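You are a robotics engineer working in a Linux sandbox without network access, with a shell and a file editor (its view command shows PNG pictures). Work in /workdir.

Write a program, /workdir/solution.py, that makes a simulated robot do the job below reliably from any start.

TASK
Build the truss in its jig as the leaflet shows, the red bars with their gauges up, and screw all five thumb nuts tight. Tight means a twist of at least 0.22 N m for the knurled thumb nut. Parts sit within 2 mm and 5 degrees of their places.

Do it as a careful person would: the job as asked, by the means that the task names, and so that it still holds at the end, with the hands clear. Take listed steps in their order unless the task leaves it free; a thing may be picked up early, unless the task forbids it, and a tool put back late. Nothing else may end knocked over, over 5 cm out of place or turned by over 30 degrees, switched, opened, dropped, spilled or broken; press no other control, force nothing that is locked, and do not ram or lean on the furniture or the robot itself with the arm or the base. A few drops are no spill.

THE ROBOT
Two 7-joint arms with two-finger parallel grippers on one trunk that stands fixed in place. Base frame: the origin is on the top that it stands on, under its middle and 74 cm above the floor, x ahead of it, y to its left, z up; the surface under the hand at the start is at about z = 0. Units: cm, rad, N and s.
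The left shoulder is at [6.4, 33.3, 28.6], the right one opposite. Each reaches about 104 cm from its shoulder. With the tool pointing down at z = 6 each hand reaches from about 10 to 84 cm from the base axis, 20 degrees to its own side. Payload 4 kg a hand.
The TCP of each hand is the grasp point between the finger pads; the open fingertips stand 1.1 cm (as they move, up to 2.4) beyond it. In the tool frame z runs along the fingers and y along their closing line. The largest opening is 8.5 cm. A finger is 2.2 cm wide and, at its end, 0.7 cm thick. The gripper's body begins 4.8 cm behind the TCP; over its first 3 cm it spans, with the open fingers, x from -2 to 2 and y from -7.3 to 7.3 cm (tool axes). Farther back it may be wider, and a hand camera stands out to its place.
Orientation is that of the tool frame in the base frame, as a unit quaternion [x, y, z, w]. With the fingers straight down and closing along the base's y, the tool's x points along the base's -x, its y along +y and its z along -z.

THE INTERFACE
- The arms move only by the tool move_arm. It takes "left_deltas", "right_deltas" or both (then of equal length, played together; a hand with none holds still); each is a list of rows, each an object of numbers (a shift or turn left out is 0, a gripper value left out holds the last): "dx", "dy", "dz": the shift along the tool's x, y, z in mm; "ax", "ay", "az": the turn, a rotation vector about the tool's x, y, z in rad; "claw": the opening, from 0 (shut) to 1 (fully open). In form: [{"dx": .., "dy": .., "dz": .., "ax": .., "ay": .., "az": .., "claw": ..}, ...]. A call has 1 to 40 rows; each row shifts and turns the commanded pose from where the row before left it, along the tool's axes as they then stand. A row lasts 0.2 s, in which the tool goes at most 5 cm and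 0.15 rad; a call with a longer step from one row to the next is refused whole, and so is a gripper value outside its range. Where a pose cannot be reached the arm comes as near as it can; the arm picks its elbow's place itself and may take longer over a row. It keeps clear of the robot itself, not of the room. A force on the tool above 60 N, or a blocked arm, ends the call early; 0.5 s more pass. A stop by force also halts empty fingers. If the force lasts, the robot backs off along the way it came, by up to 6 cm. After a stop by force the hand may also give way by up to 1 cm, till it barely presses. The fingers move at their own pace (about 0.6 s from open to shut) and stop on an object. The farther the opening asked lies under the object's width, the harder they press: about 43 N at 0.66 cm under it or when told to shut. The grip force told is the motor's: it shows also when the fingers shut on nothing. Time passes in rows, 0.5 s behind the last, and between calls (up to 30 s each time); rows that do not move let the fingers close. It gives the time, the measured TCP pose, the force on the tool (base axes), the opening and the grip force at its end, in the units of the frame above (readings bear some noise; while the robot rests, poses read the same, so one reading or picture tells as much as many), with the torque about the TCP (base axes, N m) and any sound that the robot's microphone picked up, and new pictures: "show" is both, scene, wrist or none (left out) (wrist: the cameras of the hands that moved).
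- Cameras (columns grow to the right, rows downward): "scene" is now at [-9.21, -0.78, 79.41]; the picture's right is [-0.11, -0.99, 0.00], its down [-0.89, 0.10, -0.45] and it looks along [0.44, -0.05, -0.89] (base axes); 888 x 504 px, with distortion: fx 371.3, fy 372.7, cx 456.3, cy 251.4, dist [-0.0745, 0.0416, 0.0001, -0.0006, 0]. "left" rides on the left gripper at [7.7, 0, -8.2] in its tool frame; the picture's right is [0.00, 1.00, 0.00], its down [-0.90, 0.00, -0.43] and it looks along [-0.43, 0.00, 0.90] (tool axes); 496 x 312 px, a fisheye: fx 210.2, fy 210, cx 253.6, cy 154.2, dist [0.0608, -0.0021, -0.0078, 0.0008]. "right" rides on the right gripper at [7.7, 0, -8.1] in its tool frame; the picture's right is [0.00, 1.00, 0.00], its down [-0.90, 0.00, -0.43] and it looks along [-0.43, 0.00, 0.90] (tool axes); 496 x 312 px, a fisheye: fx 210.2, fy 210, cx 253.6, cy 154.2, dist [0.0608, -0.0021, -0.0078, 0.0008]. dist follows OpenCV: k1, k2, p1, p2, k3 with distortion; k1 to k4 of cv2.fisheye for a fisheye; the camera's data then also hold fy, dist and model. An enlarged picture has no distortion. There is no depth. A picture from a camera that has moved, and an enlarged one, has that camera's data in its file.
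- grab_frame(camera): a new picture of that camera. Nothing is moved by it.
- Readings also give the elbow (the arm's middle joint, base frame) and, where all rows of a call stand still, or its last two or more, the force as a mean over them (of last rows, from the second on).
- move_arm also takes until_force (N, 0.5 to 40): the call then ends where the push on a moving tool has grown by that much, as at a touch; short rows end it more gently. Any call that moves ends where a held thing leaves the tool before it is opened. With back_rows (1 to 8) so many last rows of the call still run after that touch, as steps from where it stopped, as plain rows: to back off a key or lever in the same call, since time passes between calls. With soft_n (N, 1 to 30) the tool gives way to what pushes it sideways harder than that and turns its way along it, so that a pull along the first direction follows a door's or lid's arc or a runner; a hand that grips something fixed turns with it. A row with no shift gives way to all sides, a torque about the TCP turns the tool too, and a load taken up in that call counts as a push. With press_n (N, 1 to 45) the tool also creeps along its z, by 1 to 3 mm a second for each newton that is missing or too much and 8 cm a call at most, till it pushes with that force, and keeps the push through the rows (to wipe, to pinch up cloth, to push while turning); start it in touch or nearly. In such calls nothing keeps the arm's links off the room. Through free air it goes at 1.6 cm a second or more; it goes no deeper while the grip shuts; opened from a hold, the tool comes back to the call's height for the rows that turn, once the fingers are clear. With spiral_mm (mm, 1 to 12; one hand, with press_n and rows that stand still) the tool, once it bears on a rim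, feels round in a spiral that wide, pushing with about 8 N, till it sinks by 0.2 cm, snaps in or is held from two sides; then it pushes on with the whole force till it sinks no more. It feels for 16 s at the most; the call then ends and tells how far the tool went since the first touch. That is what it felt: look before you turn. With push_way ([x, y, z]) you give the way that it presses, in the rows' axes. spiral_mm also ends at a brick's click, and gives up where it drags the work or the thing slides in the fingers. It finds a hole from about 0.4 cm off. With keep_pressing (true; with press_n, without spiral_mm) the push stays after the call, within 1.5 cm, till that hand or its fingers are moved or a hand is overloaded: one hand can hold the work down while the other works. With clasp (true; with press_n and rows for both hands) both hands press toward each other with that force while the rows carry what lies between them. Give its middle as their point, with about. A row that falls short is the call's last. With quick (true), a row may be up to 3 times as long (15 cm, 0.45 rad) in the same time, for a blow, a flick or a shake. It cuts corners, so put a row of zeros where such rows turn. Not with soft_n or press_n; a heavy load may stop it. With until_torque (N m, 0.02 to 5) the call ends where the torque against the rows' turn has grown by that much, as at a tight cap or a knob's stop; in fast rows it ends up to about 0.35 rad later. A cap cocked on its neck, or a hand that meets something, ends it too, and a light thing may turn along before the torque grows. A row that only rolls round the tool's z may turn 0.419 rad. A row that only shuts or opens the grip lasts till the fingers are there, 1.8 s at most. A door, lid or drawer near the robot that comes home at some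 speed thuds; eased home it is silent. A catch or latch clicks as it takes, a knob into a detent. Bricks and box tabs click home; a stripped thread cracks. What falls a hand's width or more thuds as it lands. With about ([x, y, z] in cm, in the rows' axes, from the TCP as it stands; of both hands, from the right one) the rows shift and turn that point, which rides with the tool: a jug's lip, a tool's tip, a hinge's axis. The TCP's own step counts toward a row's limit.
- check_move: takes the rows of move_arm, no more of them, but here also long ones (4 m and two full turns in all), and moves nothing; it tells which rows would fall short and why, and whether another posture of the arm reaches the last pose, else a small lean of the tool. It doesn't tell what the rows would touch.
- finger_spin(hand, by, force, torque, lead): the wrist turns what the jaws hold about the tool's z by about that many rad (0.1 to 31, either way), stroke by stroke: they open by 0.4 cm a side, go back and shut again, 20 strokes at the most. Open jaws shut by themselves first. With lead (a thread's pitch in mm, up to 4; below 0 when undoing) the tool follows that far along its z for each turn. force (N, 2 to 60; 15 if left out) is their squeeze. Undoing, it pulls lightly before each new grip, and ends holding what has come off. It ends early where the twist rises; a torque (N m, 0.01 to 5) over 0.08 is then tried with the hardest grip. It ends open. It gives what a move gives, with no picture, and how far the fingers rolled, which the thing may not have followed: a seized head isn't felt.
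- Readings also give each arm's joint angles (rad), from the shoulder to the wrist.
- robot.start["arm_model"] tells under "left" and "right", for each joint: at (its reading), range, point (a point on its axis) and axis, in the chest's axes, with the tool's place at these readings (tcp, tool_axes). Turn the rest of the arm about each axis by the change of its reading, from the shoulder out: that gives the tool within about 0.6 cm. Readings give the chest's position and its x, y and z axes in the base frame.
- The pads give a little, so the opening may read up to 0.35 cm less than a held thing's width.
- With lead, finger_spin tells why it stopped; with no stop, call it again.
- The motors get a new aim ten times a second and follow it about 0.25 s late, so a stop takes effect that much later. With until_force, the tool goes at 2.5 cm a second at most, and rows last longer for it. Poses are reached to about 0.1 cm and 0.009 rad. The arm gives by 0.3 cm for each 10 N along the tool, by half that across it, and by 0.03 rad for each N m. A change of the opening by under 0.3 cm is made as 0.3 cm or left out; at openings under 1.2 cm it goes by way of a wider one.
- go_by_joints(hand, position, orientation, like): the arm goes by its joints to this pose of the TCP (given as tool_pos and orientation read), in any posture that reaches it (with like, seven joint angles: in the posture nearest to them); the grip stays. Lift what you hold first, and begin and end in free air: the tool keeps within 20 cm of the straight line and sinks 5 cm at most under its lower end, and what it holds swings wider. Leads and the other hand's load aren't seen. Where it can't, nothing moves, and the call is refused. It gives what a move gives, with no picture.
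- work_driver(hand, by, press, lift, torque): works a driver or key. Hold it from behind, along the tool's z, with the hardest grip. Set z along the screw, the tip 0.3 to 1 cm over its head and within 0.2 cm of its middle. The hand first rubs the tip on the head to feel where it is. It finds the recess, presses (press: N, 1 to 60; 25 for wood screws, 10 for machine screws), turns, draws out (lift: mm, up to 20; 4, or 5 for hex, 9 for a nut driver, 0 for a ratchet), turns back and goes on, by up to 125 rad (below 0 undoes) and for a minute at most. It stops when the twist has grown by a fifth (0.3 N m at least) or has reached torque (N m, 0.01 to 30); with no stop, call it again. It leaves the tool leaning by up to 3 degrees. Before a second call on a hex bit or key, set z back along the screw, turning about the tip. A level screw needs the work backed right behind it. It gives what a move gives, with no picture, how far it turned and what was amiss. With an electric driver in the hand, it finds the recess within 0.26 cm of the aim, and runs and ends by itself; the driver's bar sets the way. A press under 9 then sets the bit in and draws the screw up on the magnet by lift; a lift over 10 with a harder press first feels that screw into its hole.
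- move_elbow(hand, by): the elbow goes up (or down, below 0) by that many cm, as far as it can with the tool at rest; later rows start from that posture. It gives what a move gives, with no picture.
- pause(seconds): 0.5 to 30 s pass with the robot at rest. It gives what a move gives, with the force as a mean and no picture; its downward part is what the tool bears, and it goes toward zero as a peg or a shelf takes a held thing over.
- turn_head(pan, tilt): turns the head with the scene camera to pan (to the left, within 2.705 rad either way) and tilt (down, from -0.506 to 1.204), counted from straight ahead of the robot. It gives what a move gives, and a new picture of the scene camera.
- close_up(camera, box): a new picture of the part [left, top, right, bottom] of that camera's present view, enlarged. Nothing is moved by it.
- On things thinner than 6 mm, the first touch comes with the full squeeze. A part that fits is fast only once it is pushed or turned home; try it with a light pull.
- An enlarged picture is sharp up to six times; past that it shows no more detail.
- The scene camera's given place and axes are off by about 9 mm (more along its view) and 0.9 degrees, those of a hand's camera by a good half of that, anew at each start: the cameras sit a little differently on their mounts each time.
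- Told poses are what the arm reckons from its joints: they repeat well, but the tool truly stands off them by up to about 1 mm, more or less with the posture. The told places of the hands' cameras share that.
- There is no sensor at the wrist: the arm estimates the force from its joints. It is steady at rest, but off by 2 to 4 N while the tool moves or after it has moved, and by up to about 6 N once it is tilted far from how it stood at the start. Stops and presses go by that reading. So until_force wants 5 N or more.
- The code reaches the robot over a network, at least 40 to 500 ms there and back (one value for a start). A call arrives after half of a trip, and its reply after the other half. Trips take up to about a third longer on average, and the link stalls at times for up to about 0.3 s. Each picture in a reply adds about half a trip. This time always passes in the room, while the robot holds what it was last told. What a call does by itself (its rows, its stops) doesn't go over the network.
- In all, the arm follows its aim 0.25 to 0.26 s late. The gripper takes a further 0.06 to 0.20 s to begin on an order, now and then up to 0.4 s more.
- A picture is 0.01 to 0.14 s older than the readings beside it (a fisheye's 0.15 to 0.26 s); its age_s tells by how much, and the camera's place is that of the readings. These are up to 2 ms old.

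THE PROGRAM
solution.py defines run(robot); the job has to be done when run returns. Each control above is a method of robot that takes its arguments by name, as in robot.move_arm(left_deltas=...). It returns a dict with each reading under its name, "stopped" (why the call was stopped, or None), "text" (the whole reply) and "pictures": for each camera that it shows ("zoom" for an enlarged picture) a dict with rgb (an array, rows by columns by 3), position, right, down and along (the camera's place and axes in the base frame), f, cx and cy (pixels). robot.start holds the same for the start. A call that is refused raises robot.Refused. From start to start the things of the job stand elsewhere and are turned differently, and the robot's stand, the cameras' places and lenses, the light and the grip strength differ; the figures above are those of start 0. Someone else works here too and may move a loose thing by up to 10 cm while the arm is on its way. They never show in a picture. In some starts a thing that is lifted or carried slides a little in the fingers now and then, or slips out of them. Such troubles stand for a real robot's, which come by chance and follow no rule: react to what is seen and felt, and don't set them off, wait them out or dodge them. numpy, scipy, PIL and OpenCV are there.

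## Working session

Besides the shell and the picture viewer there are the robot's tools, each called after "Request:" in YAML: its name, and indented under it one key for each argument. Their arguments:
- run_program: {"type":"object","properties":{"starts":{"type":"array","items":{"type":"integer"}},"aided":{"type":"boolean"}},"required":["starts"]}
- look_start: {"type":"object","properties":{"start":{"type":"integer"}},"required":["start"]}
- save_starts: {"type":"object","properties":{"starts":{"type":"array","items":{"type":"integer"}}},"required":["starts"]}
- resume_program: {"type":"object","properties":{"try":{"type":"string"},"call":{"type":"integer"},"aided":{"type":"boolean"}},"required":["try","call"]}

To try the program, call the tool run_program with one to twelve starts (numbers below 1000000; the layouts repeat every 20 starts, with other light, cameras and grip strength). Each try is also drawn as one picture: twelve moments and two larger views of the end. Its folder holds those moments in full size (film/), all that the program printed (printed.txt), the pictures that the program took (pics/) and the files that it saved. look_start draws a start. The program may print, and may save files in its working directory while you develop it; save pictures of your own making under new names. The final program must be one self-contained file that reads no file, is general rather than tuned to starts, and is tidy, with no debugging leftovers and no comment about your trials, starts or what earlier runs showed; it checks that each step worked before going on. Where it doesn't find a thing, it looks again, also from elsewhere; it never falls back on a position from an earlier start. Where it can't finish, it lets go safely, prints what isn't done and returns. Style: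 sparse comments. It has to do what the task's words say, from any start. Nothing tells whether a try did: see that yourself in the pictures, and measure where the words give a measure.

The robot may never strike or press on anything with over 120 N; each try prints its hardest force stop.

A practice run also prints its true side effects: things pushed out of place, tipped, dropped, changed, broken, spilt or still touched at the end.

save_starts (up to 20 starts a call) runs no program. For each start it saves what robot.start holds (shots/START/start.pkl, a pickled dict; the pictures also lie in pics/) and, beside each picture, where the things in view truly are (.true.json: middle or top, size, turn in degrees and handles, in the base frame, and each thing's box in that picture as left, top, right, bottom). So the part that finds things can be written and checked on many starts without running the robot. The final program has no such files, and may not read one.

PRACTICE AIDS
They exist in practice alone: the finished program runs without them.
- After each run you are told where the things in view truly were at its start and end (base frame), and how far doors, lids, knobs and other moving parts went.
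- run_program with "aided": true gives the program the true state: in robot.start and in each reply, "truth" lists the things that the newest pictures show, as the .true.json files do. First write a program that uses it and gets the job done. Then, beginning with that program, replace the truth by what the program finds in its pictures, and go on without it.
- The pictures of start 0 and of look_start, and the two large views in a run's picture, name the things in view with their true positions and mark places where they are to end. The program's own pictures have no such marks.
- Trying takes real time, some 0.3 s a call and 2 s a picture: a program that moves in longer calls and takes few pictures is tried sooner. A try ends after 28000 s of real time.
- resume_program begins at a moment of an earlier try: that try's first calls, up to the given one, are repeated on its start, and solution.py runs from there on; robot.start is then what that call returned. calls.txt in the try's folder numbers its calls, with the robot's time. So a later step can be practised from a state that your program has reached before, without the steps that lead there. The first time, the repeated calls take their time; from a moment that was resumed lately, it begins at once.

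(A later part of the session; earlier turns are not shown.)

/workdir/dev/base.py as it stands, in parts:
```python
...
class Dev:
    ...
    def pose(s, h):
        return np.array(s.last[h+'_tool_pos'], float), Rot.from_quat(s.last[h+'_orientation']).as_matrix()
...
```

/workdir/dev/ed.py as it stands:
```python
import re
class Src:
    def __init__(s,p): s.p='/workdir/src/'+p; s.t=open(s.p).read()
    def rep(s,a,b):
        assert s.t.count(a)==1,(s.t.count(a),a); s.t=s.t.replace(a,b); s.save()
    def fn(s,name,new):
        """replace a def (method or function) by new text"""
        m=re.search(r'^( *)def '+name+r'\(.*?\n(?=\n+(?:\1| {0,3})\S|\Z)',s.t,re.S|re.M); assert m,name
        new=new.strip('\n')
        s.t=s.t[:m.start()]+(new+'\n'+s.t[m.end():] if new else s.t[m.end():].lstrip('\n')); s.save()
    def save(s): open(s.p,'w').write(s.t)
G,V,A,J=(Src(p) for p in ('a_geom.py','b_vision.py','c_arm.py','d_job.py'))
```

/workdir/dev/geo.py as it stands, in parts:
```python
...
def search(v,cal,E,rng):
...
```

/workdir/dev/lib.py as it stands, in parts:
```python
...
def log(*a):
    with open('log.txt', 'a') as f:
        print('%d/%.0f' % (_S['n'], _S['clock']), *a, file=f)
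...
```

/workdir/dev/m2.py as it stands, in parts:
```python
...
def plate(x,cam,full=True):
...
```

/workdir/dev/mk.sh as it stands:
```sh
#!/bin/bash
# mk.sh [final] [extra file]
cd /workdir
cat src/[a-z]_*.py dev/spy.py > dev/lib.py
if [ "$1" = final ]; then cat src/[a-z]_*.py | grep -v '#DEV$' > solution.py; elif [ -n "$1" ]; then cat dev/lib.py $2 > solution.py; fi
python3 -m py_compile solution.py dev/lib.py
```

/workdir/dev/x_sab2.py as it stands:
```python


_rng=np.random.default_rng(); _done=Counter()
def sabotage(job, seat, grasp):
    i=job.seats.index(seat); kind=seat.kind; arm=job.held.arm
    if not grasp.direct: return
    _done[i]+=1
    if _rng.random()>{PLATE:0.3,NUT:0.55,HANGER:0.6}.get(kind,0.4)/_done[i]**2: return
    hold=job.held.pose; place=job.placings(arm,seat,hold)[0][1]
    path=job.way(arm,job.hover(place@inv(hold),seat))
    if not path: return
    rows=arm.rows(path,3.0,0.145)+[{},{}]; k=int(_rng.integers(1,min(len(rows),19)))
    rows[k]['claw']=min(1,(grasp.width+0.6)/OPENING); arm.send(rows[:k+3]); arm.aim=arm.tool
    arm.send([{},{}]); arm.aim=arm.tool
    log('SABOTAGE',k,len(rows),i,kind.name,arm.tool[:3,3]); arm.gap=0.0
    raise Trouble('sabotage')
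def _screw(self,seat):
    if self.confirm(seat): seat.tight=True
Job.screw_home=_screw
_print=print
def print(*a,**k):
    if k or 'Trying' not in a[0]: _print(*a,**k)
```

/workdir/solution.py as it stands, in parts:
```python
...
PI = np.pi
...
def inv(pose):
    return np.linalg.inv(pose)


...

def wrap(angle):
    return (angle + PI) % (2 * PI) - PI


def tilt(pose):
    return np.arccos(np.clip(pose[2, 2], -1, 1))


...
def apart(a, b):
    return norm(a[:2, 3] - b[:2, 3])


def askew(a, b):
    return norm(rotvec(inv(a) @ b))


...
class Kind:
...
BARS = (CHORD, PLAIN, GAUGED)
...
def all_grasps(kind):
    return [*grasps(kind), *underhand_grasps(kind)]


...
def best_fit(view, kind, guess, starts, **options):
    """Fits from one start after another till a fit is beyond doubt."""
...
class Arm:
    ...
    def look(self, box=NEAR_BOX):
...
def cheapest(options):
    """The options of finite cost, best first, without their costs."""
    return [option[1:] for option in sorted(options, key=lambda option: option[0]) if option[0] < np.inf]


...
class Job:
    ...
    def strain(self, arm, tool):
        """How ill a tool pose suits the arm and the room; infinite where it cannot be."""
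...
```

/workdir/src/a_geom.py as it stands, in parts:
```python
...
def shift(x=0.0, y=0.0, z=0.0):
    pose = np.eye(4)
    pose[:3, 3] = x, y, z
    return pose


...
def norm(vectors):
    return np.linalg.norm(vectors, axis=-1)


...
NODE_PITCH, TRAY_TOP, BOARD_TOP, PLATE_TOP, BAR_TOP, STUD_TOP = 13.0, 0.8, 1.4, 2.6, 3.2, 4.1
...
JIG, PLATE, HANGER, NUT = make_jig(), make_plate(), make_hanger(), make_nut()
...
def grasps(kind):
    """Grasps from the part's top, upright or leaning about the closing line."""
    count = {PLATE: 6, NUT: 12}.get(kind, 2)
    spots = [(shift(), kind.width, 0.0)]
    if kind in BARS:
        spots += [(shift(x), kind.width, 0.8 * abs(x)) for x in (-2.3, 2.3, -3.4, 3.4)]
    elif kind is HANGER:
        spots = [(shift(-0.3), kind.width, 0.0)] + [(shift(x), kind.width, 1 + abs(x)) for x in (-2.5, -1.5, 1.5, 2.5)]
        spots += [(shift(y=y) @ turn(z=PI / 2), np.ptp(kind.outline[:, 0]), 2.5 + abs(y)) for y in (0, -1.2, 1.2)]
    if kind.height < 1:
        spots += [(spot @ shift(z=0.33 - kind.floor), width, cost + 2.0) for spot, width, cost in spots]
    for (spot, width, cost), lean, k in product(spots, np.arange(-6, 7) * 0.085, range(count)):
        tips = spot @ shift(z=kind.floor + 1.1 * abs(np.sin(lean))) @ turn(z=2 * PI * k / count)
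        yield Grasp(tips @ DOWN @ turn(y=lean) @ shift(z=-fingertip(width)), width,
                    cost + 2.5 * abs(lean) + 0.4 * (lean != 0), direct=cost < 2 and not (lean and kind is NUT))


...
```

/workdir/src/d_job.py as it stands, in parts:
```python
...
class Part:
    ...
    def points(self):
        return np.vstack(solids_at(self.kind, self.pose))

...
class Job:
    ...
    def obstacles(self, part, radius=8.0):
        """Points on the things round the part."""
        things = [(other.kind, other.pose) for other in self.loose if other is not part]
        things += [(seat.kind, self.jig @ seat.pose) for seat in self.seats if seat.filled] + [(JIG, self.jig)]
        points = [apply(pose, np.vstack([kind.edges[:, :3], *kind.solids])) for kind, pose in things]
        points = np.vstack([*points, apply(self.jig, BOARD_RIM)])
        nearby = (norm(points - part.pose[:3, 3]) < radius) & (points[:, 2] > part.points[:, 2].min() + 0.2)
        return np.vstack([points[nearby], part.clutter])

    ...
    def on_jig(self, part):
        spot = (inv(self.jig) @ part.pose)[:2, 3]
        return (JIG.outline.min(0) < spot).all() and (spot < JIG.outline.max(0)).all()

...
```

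```bash
cd /workdir; grep -n "did not close" runs/026_start146/log.txt | head; n=$(grep -n "did not close" runs/026_start146/log.txt | head -1 | cut -d: -f1); sed -n "$((n-14)),$((n+40))p" runs/026_start146/log.txt | cut -c1-190; cat dev/data.py | head -80
```

```text
179:237/442 TROUBLE the fingers did not close on a blue bar
187:248/472 TROUBLE the fingers did not close on a blue bar
195:259/498 TROUBLE the fingers did not close on a blue bar
203:270/529 TROUBLE the fingers did not close on a blue bar
222/395    sight 0.16 1.0 0.05 0.0 [ 0.029 -0.034  0.001] 0.006 free 0.2 0.24 of 7
222/395   straighten [1.098, -0.23, 1.71, 1.831, 0.236, 1.288, -0.248]
228/413    jig 1.0 0.21 [-0.034  0.153 -0.003] [-0.002 -0.004 -0.003]
228/413    plate 3 0.88 0.86 [ 0.032 -0.051  0.   ] 0.0
228/413    plate 4 1.0 0.72 [0.048 0.006 0.001] -0.004
228/413    sight 0.13 1.0 0.05 0.0 [-0.034  0.028  0.002] 0.004 free 0.18 0.14 of 7
230/418   found blue bar [26.633 -0.168  1.227] 0.01 1.0
230/418   found blue bar [27.932 13.285  4.668] 1.48 0.8
231/418   found blue bar [29.683 13.383  2.779] 1.26 0.81
231/418 seat 7 blue bar
231/418   options 496 [(3.35, 'left', 0.0, 2.0), (3.45, 'right', 0.0, 2.0), (3.55, 'right', 0.0, 2.0)]
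234/438    look 0.99 [26.552 -0.077  1.231] [-0.081  0.091  0.005] [-0.001 -0.036  0.002] 0.03
234/438    level [26.613 -0.107  1.436]
237/442   grip left 0.0 26.6 [-0.024 -0.019 -0.185] [0.7, 0.8, 5.6] [0.785, 0.642, -0.316, 2.03, 0.379, 0.524, -0.934]
237/442 TROUBLE the fingers did not close on a blue bar
241/451   found blue bar [26.653 -0.159  1.206] 0.01 1.0
241/451   found blue bar [28.063 13.213  4.776] 1.48 0.8
242/451 seat 7 blue bar
242/451   options 494 [(5.19, 'left', 0.0, 3.84), (5.31, 'right', 0.0, 3.84), (5.4, 'right', 0.0, 3.84)]
245/467    look 1.0 [26.645 -0.112  1.472] [-0.008  0.047  0.266] [ 0.001 -0.     0.001] 0.012
245/467    level [26.645 -0.105  1.444]
248/472   grip left 0.0 27.3 [ 0.02   0.044 -0.207] [1.2, -2.1, 4.4] [0.848, 0.611, -0.272, 2.094, 0.347, 0.475, -0.953]
248/472 TROUBLE the fingers did not close on a blue bar
252/479   found blue bar [26.699 -0.08   1.171] 0.01 0.98
252/479   found blue bar [28.219 13.26   4.494] 1.49 0.78
253/479 seat 7 blue bar
253/479   options 486 [(6.07, 'left', 0.0, 4.72), (6.2, 'right', 0.0, 4.72), (6.28, 'right', 0.0, 4.72)]
256/493    look 1.0 [26.635 -0.023  1.499] [-0.063  0.057  0.329] [-0.001  0.005  0.001] 0.015
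256/493    level [26.638 -0.018  1.447]
259/498   grip left 0.0 26.9 [-0.032 -0.01  -0.204] [0.0, 0.1, 3.5] [0.892, 0.595, -0.229, 2.122, 0.291, 0.459, -0.897]
259/498 TROUBLE the fingers did not close on a blue bar
263/506   found blue bar [26.667 -0.048  1.221] 0.01 0.98
263/506   found blue bar [29.621 13.291  3.125] 1.5 0.75
264/506 seat 7 blue bar
264/506   options 488 [(6.37, 'left', 0.0, 2.0), (6.47, 'right', 0.0, 2.0), (6.57, 'right', 0.0, 2.0)]
267/524    look 0.96 [26.647 -0.053  1.336] [-0.02  -0.005  0.115] [-0.002 -0.027  0.001] 0.023
267/524    level [26.693 -0.073  1.492]
270/529   grip left 0.0 27.4 [ 0.035 -0.01  -0.159] [-0.4, 0.0, 3.8] [0.874, 0.625, -0.187, 2.03, 0.229, 0.508, -0.782]
270/529 TROUBLE the fingers did not close on a blue bar
274/537   found blue bar [26.659 -0.072  1.209] 0.01 0.98
275/537 seat 7 blue bar
275/537   options 490 [(8.19, 'left', 0.0, 3.84), (8.31, 'right', 0.0, 3.84), (8.39, 'right', 0.0, 3.84)]
278/554    look 0.99 [26.629 -0.061  1.439] [-0.03   0.012  0.23 ] [-0.001 -0.01   0.001] 0.009
278/554    level [26.634 -0.059  1.465]
281/559   grip left 0.87 36.5 [0.002 0.025 0.014] [2.1, -2.1, 2.2] [0.941, 0.6, -0.141, 2.096, 0.183, 0.457, -0.773]
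283/562    stop stopped in row 13 (left hand): the held thing left the tool []
283/562 TROUBLE the blue bar has left the fingers
290/570   found blue bar [38.81  16.32   1.457] 0.01 1.0
290/570   found blue bar [28.069 13.293  4.529] 1.49 0.77
291/570 seat 7 blue bar
291/570   options 326 [(0.31, 'left', 0.0, 0.0), (0.66, 'right', 0.0, 0.0), (0.79, 'right', 0.0, 0.0)]
294/584    look 0.97 [38.816 16.379  1.316] [ 0.006  0.06  -0.141] [-0.001 -0.016 -0.   ] 0.017
294/584    level [38.854 16.368  1.431]
297/589   grip left 0.93 37.2 [ 0.135  0.034 -0.23 ] [-0.5, -3.3, 6.7] [0.401, 0.604, -0.084, 2.108, 0.106, 0.433, -0.218]
300/592    hold 0.89 0.74 [0.009 0.033 0.24 ] [0.    0.002 0.003] gap 0.87 free 0.95 0.02
import sys, pickle, json, time
sys.path.insert(0,'/workdir/dev')
from lib import *
np.set_printoptions(precision=3, suppress=True, linewidth=160)
def load(s, run='006'):
    out=[]
    for cam, what, d in pickle.load(open(f'/workdir/runs/{run}_start{s}/views.pkl','rb')):
        v=View.__new__(View); v.__dict__.update(d); v.rgb=v.rgb.astype(np.float32); v.tints={}
        out.append((cam,what,v))
    return out
def truth(s):
    T={}
    for c in ('scene','left','right'):
        for t in json.load(open(f'/workdir/shots/{s%20}/pics/000_{c}.true.json'))['things']:
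            T[(t['name'],tuple(t['centre']))]=t
    return list(T.values())
NAME={'gusset plate':PLATE,'chord bar':CHORD,'plain bar':PLAIN,'gauged bar':GAUGED,'load hanger':HANGER,'knurled thumb nut':NUT,'truss jig':JIG}
def draw(view, items, scale=1):
    im=np.ascontiguousarray(view.rgb.clip(0,255).astype(np.uint8))
    if scale!=1: im=cv2.resize(im,None,fx=scale,fy=scale,interpolation=cv2.INTER_CUBIC)
    for kind,pose,col,*txt in items:
        px=(view.project(facing_edges(view,kind,pose)[:,:3])+0.5)*scale-0.5
        for p in px:
            if abs(p).max()<5000: cv2.circle(im,(int(round(p[0])),int(round(p[1]))),1 if scale>1 else 0,col,-1)
        if txt:
            c=px.mean(0)
            cv2.putText(im,txt[0],(int(c[0])-10,int(c[1])),0,0.4,(0,0,0),3); cv2.putText(im,txt[0],(int(c[0])-10,int(c[1])),0,0.4,col,1)
    return im
def sheet(ims, cols, path, scale=1.0):
    ims=[cv2.resize(i,None,fx=scale,fy=scale,interpolation=cv2.INTER_AREA) if scale!=1 else i for i in ims]
    h=max(i.shape[0] for i in ims); w=max(i.shape[1] for i in ims)
    rows=(len(ims)+cols-1)//cols
    W=np.zeros((h*rows,w*cols,3),np.uint8)
    for k,i in enumerate(ims): W[(k//cols)*h:(k//cols)*h+i.shape[0],(k%cols)*w:(k%cols)*w+i.shape[1]]=i
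    cv2.imwrite(path,W[...,::-1])
S6=[0,1,3,4,5,10,13,17]
import glob, os
def views(run):
    d=glob.glob(f'/workdir/runs/{run}')[0]; out=[]
    with open(d+'/views.pkl','rb') as f:
        while True:
            try: out.append(pickle.load(f))
            except EOFError: break
    pics=sorted(glob.glob(d+'/pics/*_zoom.png'),key=lambda p:int(os.path.basename(p).split('_')[0]))
    pics=pics[-len(out):]
    for m,p in zip(out,pics): m['file']=p
    if len(out)!=len(pics): print('count mismatch',len(out),len(pics))
    return {m['n']:m for m in out}
def view(m):
    j=json.load(open(m['file'][:-3]+'json')); j['rgb']=cv2.imread(m['file'])[...,::-1]
    v=View(j,np.eye(4)); assert norm(v.told[:3,3]-m['told'][:3,3])<0.01
    v.pose=m['pose']; v.tool=m['tool']
    if v.tool is not None: v.clear=v.without(apply(v.tool,s) for s in hand_solids(m['gap']))
    return v
def true_jig(s):
    tj=[t for t in truth(s) if t['name']=='truss jig'][0]
    return shift(*tj['centre'][:2])@turn(z=np.radians(tj['yaw']))@shift(y=-4.4)
def crop(v,items,c,hw,hh,scale):
    im=draw(v,items,scale); p=((v.project(np.array(c,float))+.5)*scale).astype(int)
    im=np.pad(im,((600,600),(600,600),(0,0)))
    return im[p[1]+600-hh:p[1]+600+hh,p[0]+600-hw:p[0]+600+hw]
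def show_fit(v,k,f,hw=200,hh=200,scale=3,gamma=0.5,c=None):
    import copy
    w=copy.copy(v); w.rgb=255*(v.rgb/255)**gamma
    im=draw(w,[(k,f.pose,(255,0,0))],scale)
    if f.matches:
        for p in (f.matches[1]+.5)*scale-.5: cv2.circle(im,tuple(int(round(x)) for x in p),2,(255,255,0),-1)
    p=((v.project(apply(f.pose,[0,0,k.face]) if c is None else c)+.5)*scale).astype(int)
    im=np.pad(im,((600,600),(600,600),(0,0)))
    return im[p[1]+600-hh:p[1]+600+hh,p[0]+600-hw:p[0]+600+hw]
def states(run):
    out=[]
    with open(f'/workdir/runs/{run}/states.pkl','rb') as f:
        while True:
            try: out.append(pickle.load(f))
            except EOFError: return out
class _R: start=pickle.load(open("/workdir/shots/0/start.pkl","rb"))
def job_at(run,n):
    st=[s for s in states(run) if s['n']<=n][-1]
    j=Job.__new__(Job); j.seats=leaflet(); j.jig=np.array(st['jig']); j.loose=[]; j.back=st['back']
```

```bash
cd /workdir; grep -n "0.33 - kind.floor" src/a_geom.py | cut -c1-80; grep -n "nearby = (norm" src/d_job.py | cut -c1-80
python3 - <<'E'
import glob,re
for f in sorted(glob.glob('/workdir/runs/02[0-7]_*/log.txt')):
    kind=None;opt=None
    L=open(f).read().splitlines()
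    for i,l in enumerate(L):
        m=re.search(r' seat \d+ (.*)',l)
        if m: kind=m[1]
        m=re.search(r"options \d+ \[\(([\d.]+), '\w+', ([\d.]+), ([\d.]+)\)",l)
        if m: opt=float(m[2]),float(m[3])
        if '  grip ' in l and opt and kind and 'bar' in kind and opt[0]==0 and opt[1] in (2.0,3.84,4.72):
            print(f.split('/')[3],kind,opt,l[:75],'|',L[i+1][8:60])
E
```

```text
237:        spots += [(spot @ shift(z=0.33 - kind.floor), width, cost + 2.0) for
196:        nearby = (norm(points - part.pose[:3, 3]) < radius) & (points[:, 2] 
023_start124 blue bar (0.0, 2.0) 344/639   grip right 0.9 35.0 [ 0.025 -0.007  0.017] [0.2, -0.6, -0.8] [0.2 |    stop stopped in row 13 (right hand): touch []
023_start136 blue bar (0.0, 3.84) 307/641   grip right 0.88 33.4 [ 0.015 -0.016 -0.026] [1.5, -0.1, 1.2] [0.2 |    stop stopped in row 13 (right hand): touch []
023_start137 blue bar (0.0, 2.0) 483/1546   grip right 0.0 26.7 [-0.017  0.08  -0.376] [-0.1, -0.5, 0.1] [0. |  TROUBLE the fingers did not close on a blue bar
023_start137 white bar (0.0, 2.0) 710/1968   grip right 0.0 25.1 [ 0.052  0.007 -0.361] [-1.1, 0.3, 1.8] [0.3 |  TROUBLE the fingers did not close on a white bar
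023_start137 white bar (0.0, 3.84) 722/1993   grip right 0.0 23.1 [-0.018  0.005 -0.198] [-1.5, 0.4, 4.0] [0.3 |  TROUBLE the fingers did not close on a white bar
023_start137 white bar (0.0, 4.72) 733/2017   grip right 0.0 23.1 [ 0.011  0.001 -0.204] [0.5, -0.8, 5.7] [0.3 |  TROUBLE the fingers did not close on a white bar
023_start137 white bar (0.0, 2.0) 744/2042   grip right 0.0 22.7 [ 0.095  0.06  -0.241] [-2.0, -0.4, 6.2] [0. |  TROUBLE the fingers did not close on a white bar
026_start146 blue bar (0.0, 2.0) 237/442   grip left 0.0 26.6 [-0.024 -0.019 -0.185] [0.7, 0.8, 5.6] [0.785, | TROUBLE the fingers did not close on a blue bar
026_start146 blue bar (0.0, 3.84) 248/472   grip left 0.0 27.3 [ 0.02   0.044 -0.207] [1.2, -2.1, 4.4] [0.848 | TROUBLE the fingers did not close on a blue bar
026_start146 blue bar (0.0, 4.72) 259/498   grip left 0.0 26.9 [-0.032 -0.01  -0.204] [0.0, 0.1, 3.5] [0.892, | TROUBLE the fingers did not close on a blue bar
026_start146 blue bar (0.0, 2.0) 270/529   grip left 0.0 27.4 [ 0.035 -0.01  -0.159] [-0.4, 0.0, 3.8] [0.874 | TROUBLE the fingers did not close on a blue bar
026_start146 blue bar (0.0, 3.84) 281/559   grip left 0.87 36.5 [0.002 0.025 0.014] [2.1, -2.1, 2.2] [0.941,  |    stop stopped in row 13 (left hand): the held thin
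```

```bash
cd /workdir/dev; python3 - <<'E'
from ed import *
G.rep("shift(z=0.33 - kind.floor)", "shift(z=0.15 - kind.floor)") if "0.33 - kind.floor" in open('/workdir/src/a_geom.py').read() else print('geom already')
if "ground = max(" not in open('/workdir/src/d_job.py').read():
    J.rep("""        nearby = (norm(points - part.pose[:3, 3]) < radius) & (points[:, 2] > part.points[:, 2].min() + 0.2)
""", """        ground = max(part.points[:, 2].min(), BOARD_TOP if self.on_jig(part) else -np.inf)
        nearby = (norm(points - part.pose[:3, 3]) < radius) & (points[:, 2] > ground + 0.2)
""")
E
cd /workdir; grep -n "kind.floor)" src/a_geom.py; grep -n -A1 "ground = max(" src/d_job.py; grep -n "kind.height < 1" src/*.py
```

```text
237:        spots += [(spot @ shift(z=0.15 - kind.floor), width, cost + 2.0) for spot, width, cost in spots]
196:        ground = max(part.points[:, 2].min(), BOARD_TOP if self.on_jig(part) else -np.inf)
197-        nearby = (norm(points - part.pose[:3, 3]) < radius) & (points[:, 2] > ground + 0.2)
src/a_geom.py:236:    if kind.height < 1:
src/b_vision.py:441:    places = likely_places(view, kind, rise + (1.6 if kind.height < 1 else 0.8), kind.count + 2)
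```

```bash
cd /workdir; python3 - <<'E'
import glob,re
for f in sorted(glob.glob('/workdir/runs/0[12][0-9]_*/log.txt')):
    kind=None;opt=None
    L=open(f).read().splitlines()
    for i,l in enumerate(L[:-1]):
        m=re.search(r' seat \d+ (.*)',l)
        if m: kind=m[1]
        m=re.search(r"options \d+ \[\(([\d.]+), '\w+', ([\d.]+), ([\d.]+)\)",l)
        if m: opt=float(m[2]),float(m[3])
        if '  grip ' in l and opt and kind and 'hanger' in kind and opt[1]>=2:
            print(f.split('/')[3],opt,l[:62],'|',L[i+1][8:60])
E
```

```text
023_start133 (0.0, 3.7) 421/870   grip right 4.91 19.4 [ 0.004  0.032 -0.01 ] [-0.9, 0 |    stop stopped in row 13 (right hand): touch []
```

```bash
cd /workdir/dev; python3 - <<'E'
from ed import *
G.rep("""    if kind.height < 1:
        spots += [(spot @ shift(z=0.15 - kind.floor), width, cost + 2.0) for spot, width, cost in spots]
""", "")
G.rep("""for x in (-2.3, 2.3, -3.4, 3.4)]
    elif kind is HANGER:""", """for x in (-2.3, 2.3, -3.4, 3.4)]
        spots += [(spot @ shift(z=0.15 - kind.floor), width, cost + 2.0) for spot, width, cost in spots]
    elif kind is HANGER:""")
E
cd /workdir; sed -n 226,243p src/a_geom.py; dev/mk.sh final; wc -l solution.py; grep -n "DEV\|log(\|keep(\|dump(\|sabotage\|Spy\|open(\|truth\|pickle" solution.py | grep -v "np.log(" ; python3 -m pyflakes solution.py 2>&1 | head; awk 'length>120' solution.py | wc -l
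python3 - <<'E'
import ast,re,collections
s=open('/workdir/solution.py').read(); t=ast.parse(s)
names=collections.Counter()
for n in ast.walk(t):
    if isinstance(n,ast.Name) and isinstance(n.ctx,ast.Load): names[n.id]+=1
    if isinstance(n,ast.Attribute) and isinstance(n.ctx,ast.Load): names[n.attr]+=1
for n in ast.walk(t):
    if isinstance(n,(ast.FunctionDef,ast.ClassDef)) and not names[n.name]: print('unused def',n.name)
    if isinstance(n,ast.Name) and isinstance(n.ctx,ast.Store) and not names[n.id] and n.id!='_': print('unused name',n.id,n.lineno)
    if isinstance(n,ast.Attribute) and isinstance(n.ctx,ast.Store) and not names[n.attr]: print('unused attr',n.attr,n.lineno)
    if isinstance(n,(ast.Import,ast.ImportFrom)):
        for a in n.names:
            if not names[a.asname or a.name]: print('unused import',a.name)
for f in ast.walk(t):
    if isinstance(f,ast.FunctionDef):
        loads={n.id for n in ast.walk(f) if isinstance(n,ast.Name) and isinstance(n.ctx,ast.Load)}
        for n in ast.walk(f):
            if isinstance(n,ast.Name) and isinstance(n.ctx,ast.Store) and n.id not in loads and n.id!='_': print('unused local',f.name,n.id)
        for a in f.args.args:
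            if a.arg not in loads and a.arg!='self': print('unused arg',f.name,a.arg)
E
awk 'length>120{print FILENAME":"FNR": "$0}' src/*.py | grep -v '#DEV$'; grep -n "#" solution.py | grep -v "# ----" | cut -c1-150
```

```text
def grasps(kind):
    """Grasps from the part's top, upright or leaning about the closing line."""
    count = {PLATE: 6, NUT: 12}.get(kind, 2)
    spots = [(shift(), kind.width, 0.0)]
    if kind in BARS:
        spots += [(shift(x), kind.width, 0.8 * abs(x)) for x in (-2.3, 2.3, -3.4, 3.4)]
        spots += [(spot @ shift(z=0.15 - kind.floor), width, cost + 2.0) for spot, width, cost in spots]
    elif kind is HANGER:
        spots = [(shift(-0.3), kind.width, 0.0)] + [(shift(x), kind.width, 1 + abs(x)) for x in (-2.5, -1.5, 1.5, 2.5)]
        spots += [(shift(y=y) @ turn(z=PI / 2), np.ptp(kind.outline[:, 0]), 2.5 + abs(y)) for y in (0, -1.2, 1.2)]
    for (spot, width, cost), lean, k in product(spots, np.arange(-6, 7) * 0.085, range(count)):
        tips = spot @ shift(z=kind.floor + 1.1 * abs(np.sin(lean))) @ turn(z=2 * PI * k / count)
        yield Grasp(tips @ DOWN @ turn(y=lean) @ shift(z=-fingertip(width)), width,
                    cost + 2.5 * abs(lean) + 0.4 * (lean != 0), direct=cost < 2 and not (lean and kind is NUT))


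def underhand_grasps(kind):
1834 solution.py
python3.13: No module named pyflakes
7
unused def wrap
unused def run
unused def __init__
unused def __init__
unused def __init__
src/a_geom.py:187:     return Kind("thumb nut", "yellow", 5, outline, 0.33, 1.6, np.vstack(edges), solids, 16, 2.7, 0.55, ((0, 0.32, 0.39, 0.8),))
src/d_job.py:214:                 cost += 3 * sum(apart(miss, tips) < 0.8 and abs(miss[:3, 1] @ tips[:3, 1]) > 0.9 for miss in self.misses)
src/d_job.py:354:         return [part for part in parts if not (kind.colour == "white" and part.doubtful and part.pose[0, 3] > self.back)]
src/d_job.py:435:             places.append((plate.pose @ inv(nest) if plate.support > 0.65 and plate.seen > 0.4 else fit.pose) @ seat.pose)
src/d_job.py:512:         for arm, tool in cheapest((self.strain(arm, tool) + PI - tilt(tool), arm, tool) for arm in arms for tool in tools)[:6]:
src/d_job.py:619:             options.append((cost + abs(x) + 12 * abs(lean) + 0.2 * askew(arm.aim, tool) + 0.02 * apart(arm.aim, tool), arm, tools))
src/d_job.py:691:         fit = best_fit(taker.look(), kind, place, starts, slack=(0.5, 0.5, 0.3, 0.03 if kind in BARS else 0.1, 0.1, 0.1))
124:    face: float             # height of the face that the outline bounds
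127:    solids: list            # convex pieces
129:    width: float = 0.0      # between the fingers
130:    floor: float = 0.0      # how low the fingertips go on it
131:    holes: tuple = ()       # x, radius at the top and at the underside, room round it
192:# In its nest a plate's far edges melt into the rails, so there its pins help to place it.
220:    pose: np.ndarray        # of the tool in the part's frame
223:    direct: bool = False    # the part can go to its seat in this grip
325:        self.clear_below = self.clear   # for what lies lower than the truss
453:    support: float = 0.0    # share of the visible model edges that the picture bears out
454:    seen: float = 0.0       # share of the model edges that are visible
455:    matches: tuple = None   # model points, their pixels, edge normals
512:        # Two views never quite agree, so each bears the pose out with a little leeway of its own.
742:WRIST = 30.95               # from the wrist's centre to the TCP
885:CARRY = 9.0                 # height of the TCP over the work
886:PLAY = 1.6                  # how much wider than a part the fingers open
887:SNUG = 0.7                  # the same where room is short
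888:LOOK = 5.5                  # how far above a grasp the hand takes its close look
890:TIGHT = 0.4                 # N m
891:CONVINCING = 0.22           # evidence that a part is seated
892:JIG_VIEWS = [(-1.8, 0, 4.4, 22), (-0.9, 9, 3, 13), (0.0, 0, 9, 20), (0.9, -9, 3, 13), (1.8, 0, 1, 16)]   # roll, x, y, z
898:    pose: np.ndarray        # in the jig's frame
899:    nodes: tuple = ()       # the plates that carry it
902:    checked: bool = False   # looked at once more before the nuts go on
903:    lift: float = 0.0       # how far a nut has yet to go down
904:    slides: int = 0         # tries in a row that only made room round a part
917:    clutter: np.ndarray     # spots nearby that fingers should keep off
918:    sure: bool = False      # measured from two sides
937:    pose: np.ndarray        # in the tool's frame
1027:        self.duds = []          # sightings that came to nothing
1028:        self.misses = []        # poses of the fingertips at which a grasp failed
1030:        self.back = 0.0         # the leaflet's foot stands behind this x
1676:        # The fingertips may bear before the part does, so at last it is let drop the rest of the way.
```

```bash
cd /workdir/dev; python3 - <<'E'
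from ed import *
G.rep('''def wrap(angle):
    return (angle + PI) % (2 * PI) - PI


''','')
G.rep('''    return Kind("thumb nut", "yellow", 5, outline, 0.33, 1.6, np.vstack(edges), solids, 16, 2.7, 0.55, ((0, 0.32, 0.39, 0.8),))
''','''    holes = ((0, 0.32, 0.39, 0.8),)
    return Kind("thumb nut", "yellow", 5, outline, 0.33, 1.6, np.vstack(edges), solids, 16, 2.7, 0.55, holes)
''')
J.rep('''                cost += 3 * sum(apart(miss, tips) < 0.8 and abs(miss[:3, 1] @ tips[:3, 1]) > 0.9 for miss in self.misses)
''','''                cost += 3 * sum(apart(miss, tips) < 0.8 and abs(miss[:, 1] @ tips[:, 1]) > 0.9 for miss in self.misses)
''')
J.rep('''        return [part for part in parts if not (kind.colour == "white" and part.doubtful and part.pose[0, 3] > self.back)]
''','''        return [part for part in parts if kind.colour != "white" or not part.doubtful or part.pose[0, 3] <= self.back]
''')
J.rep('''            places.append((plate.pose @ inv(nest) if plate.support > 0.65 and plate.seen > 0.4 else fit.pose) @ seat.pose)
''','''            jig = plate.pose @ inv(nest) if plate.support > 0.65 and plate.seen > 0.4 else fit.pose
            places.append(jig @ seat.pose)
''')
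J.rep('''        for arm, tool in cheapest((self.strain(arm, tool) + PI - tilt(tool), arm, tool) for arm in arms for tool in tools)[:6]:
''','''        options = [(self.strain(arm, tool) + PI - tilt(tool), arm, tool) for arm in arms for tool in tools]
        for arm, tool in cheapest(options)[:6]:
''')
J.rep('''            options.append((cost + abs(x) + 12 * abs(lean) + 0.2 * askew(arm.aim, tool) + 0.02 * apart(arm.aim, tool), arm, tools))
''','''            cost += abs(x) + 12 * abs(lean) + 0.2 * askew(arm.aim, tool) + 0.02 * apart(arm.aim, tool)
            options.append((cost, arm, tools))
''')
J.rep('''        fit = best_fit(taker.look(), kind, place, starts, slack=(0.5, 0.5, 0.3, 0.03 if kind in BARS else 0.1, 0.1, 0.1))
''','''        slack = 0.5, 0.5, 0.3, 0.03 if kind in BARS else 0.1, 0.1, 0.1
        fit = best_fit(taker.look(), kind, place, starts, slack=slack)
''')
E
grep -n "wrap(" spy.py data.py x_sab2.py resume.py | head -3
cd /workdir; dev/mk.sh final; awk 'length>120' solution.py | wc -l; python3 -c "import solution; print(len(solution.all_grasps(solution.CHORD)), len(solution.all_grasps(solution.HANGER)))"; cp solution.py dev/final_028.py; md5sum solution.py
```

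```text
0
380 234
f4296a1442067ffc1dc2b574aa1e5b09  solution.py
```

```bash
cd /workdir; md5sum solution.py dev/final_028.py; grep -c "DEV" solution.py; ls runs | tail -3
```

```text
f4296a1442067ffc1dc2b574aa1e5b09  solution.py
f4296a1442067ffc1dc2b574aa1e5b09  dev/final_028.py
0
027_start309
027_start310
027_start311
```

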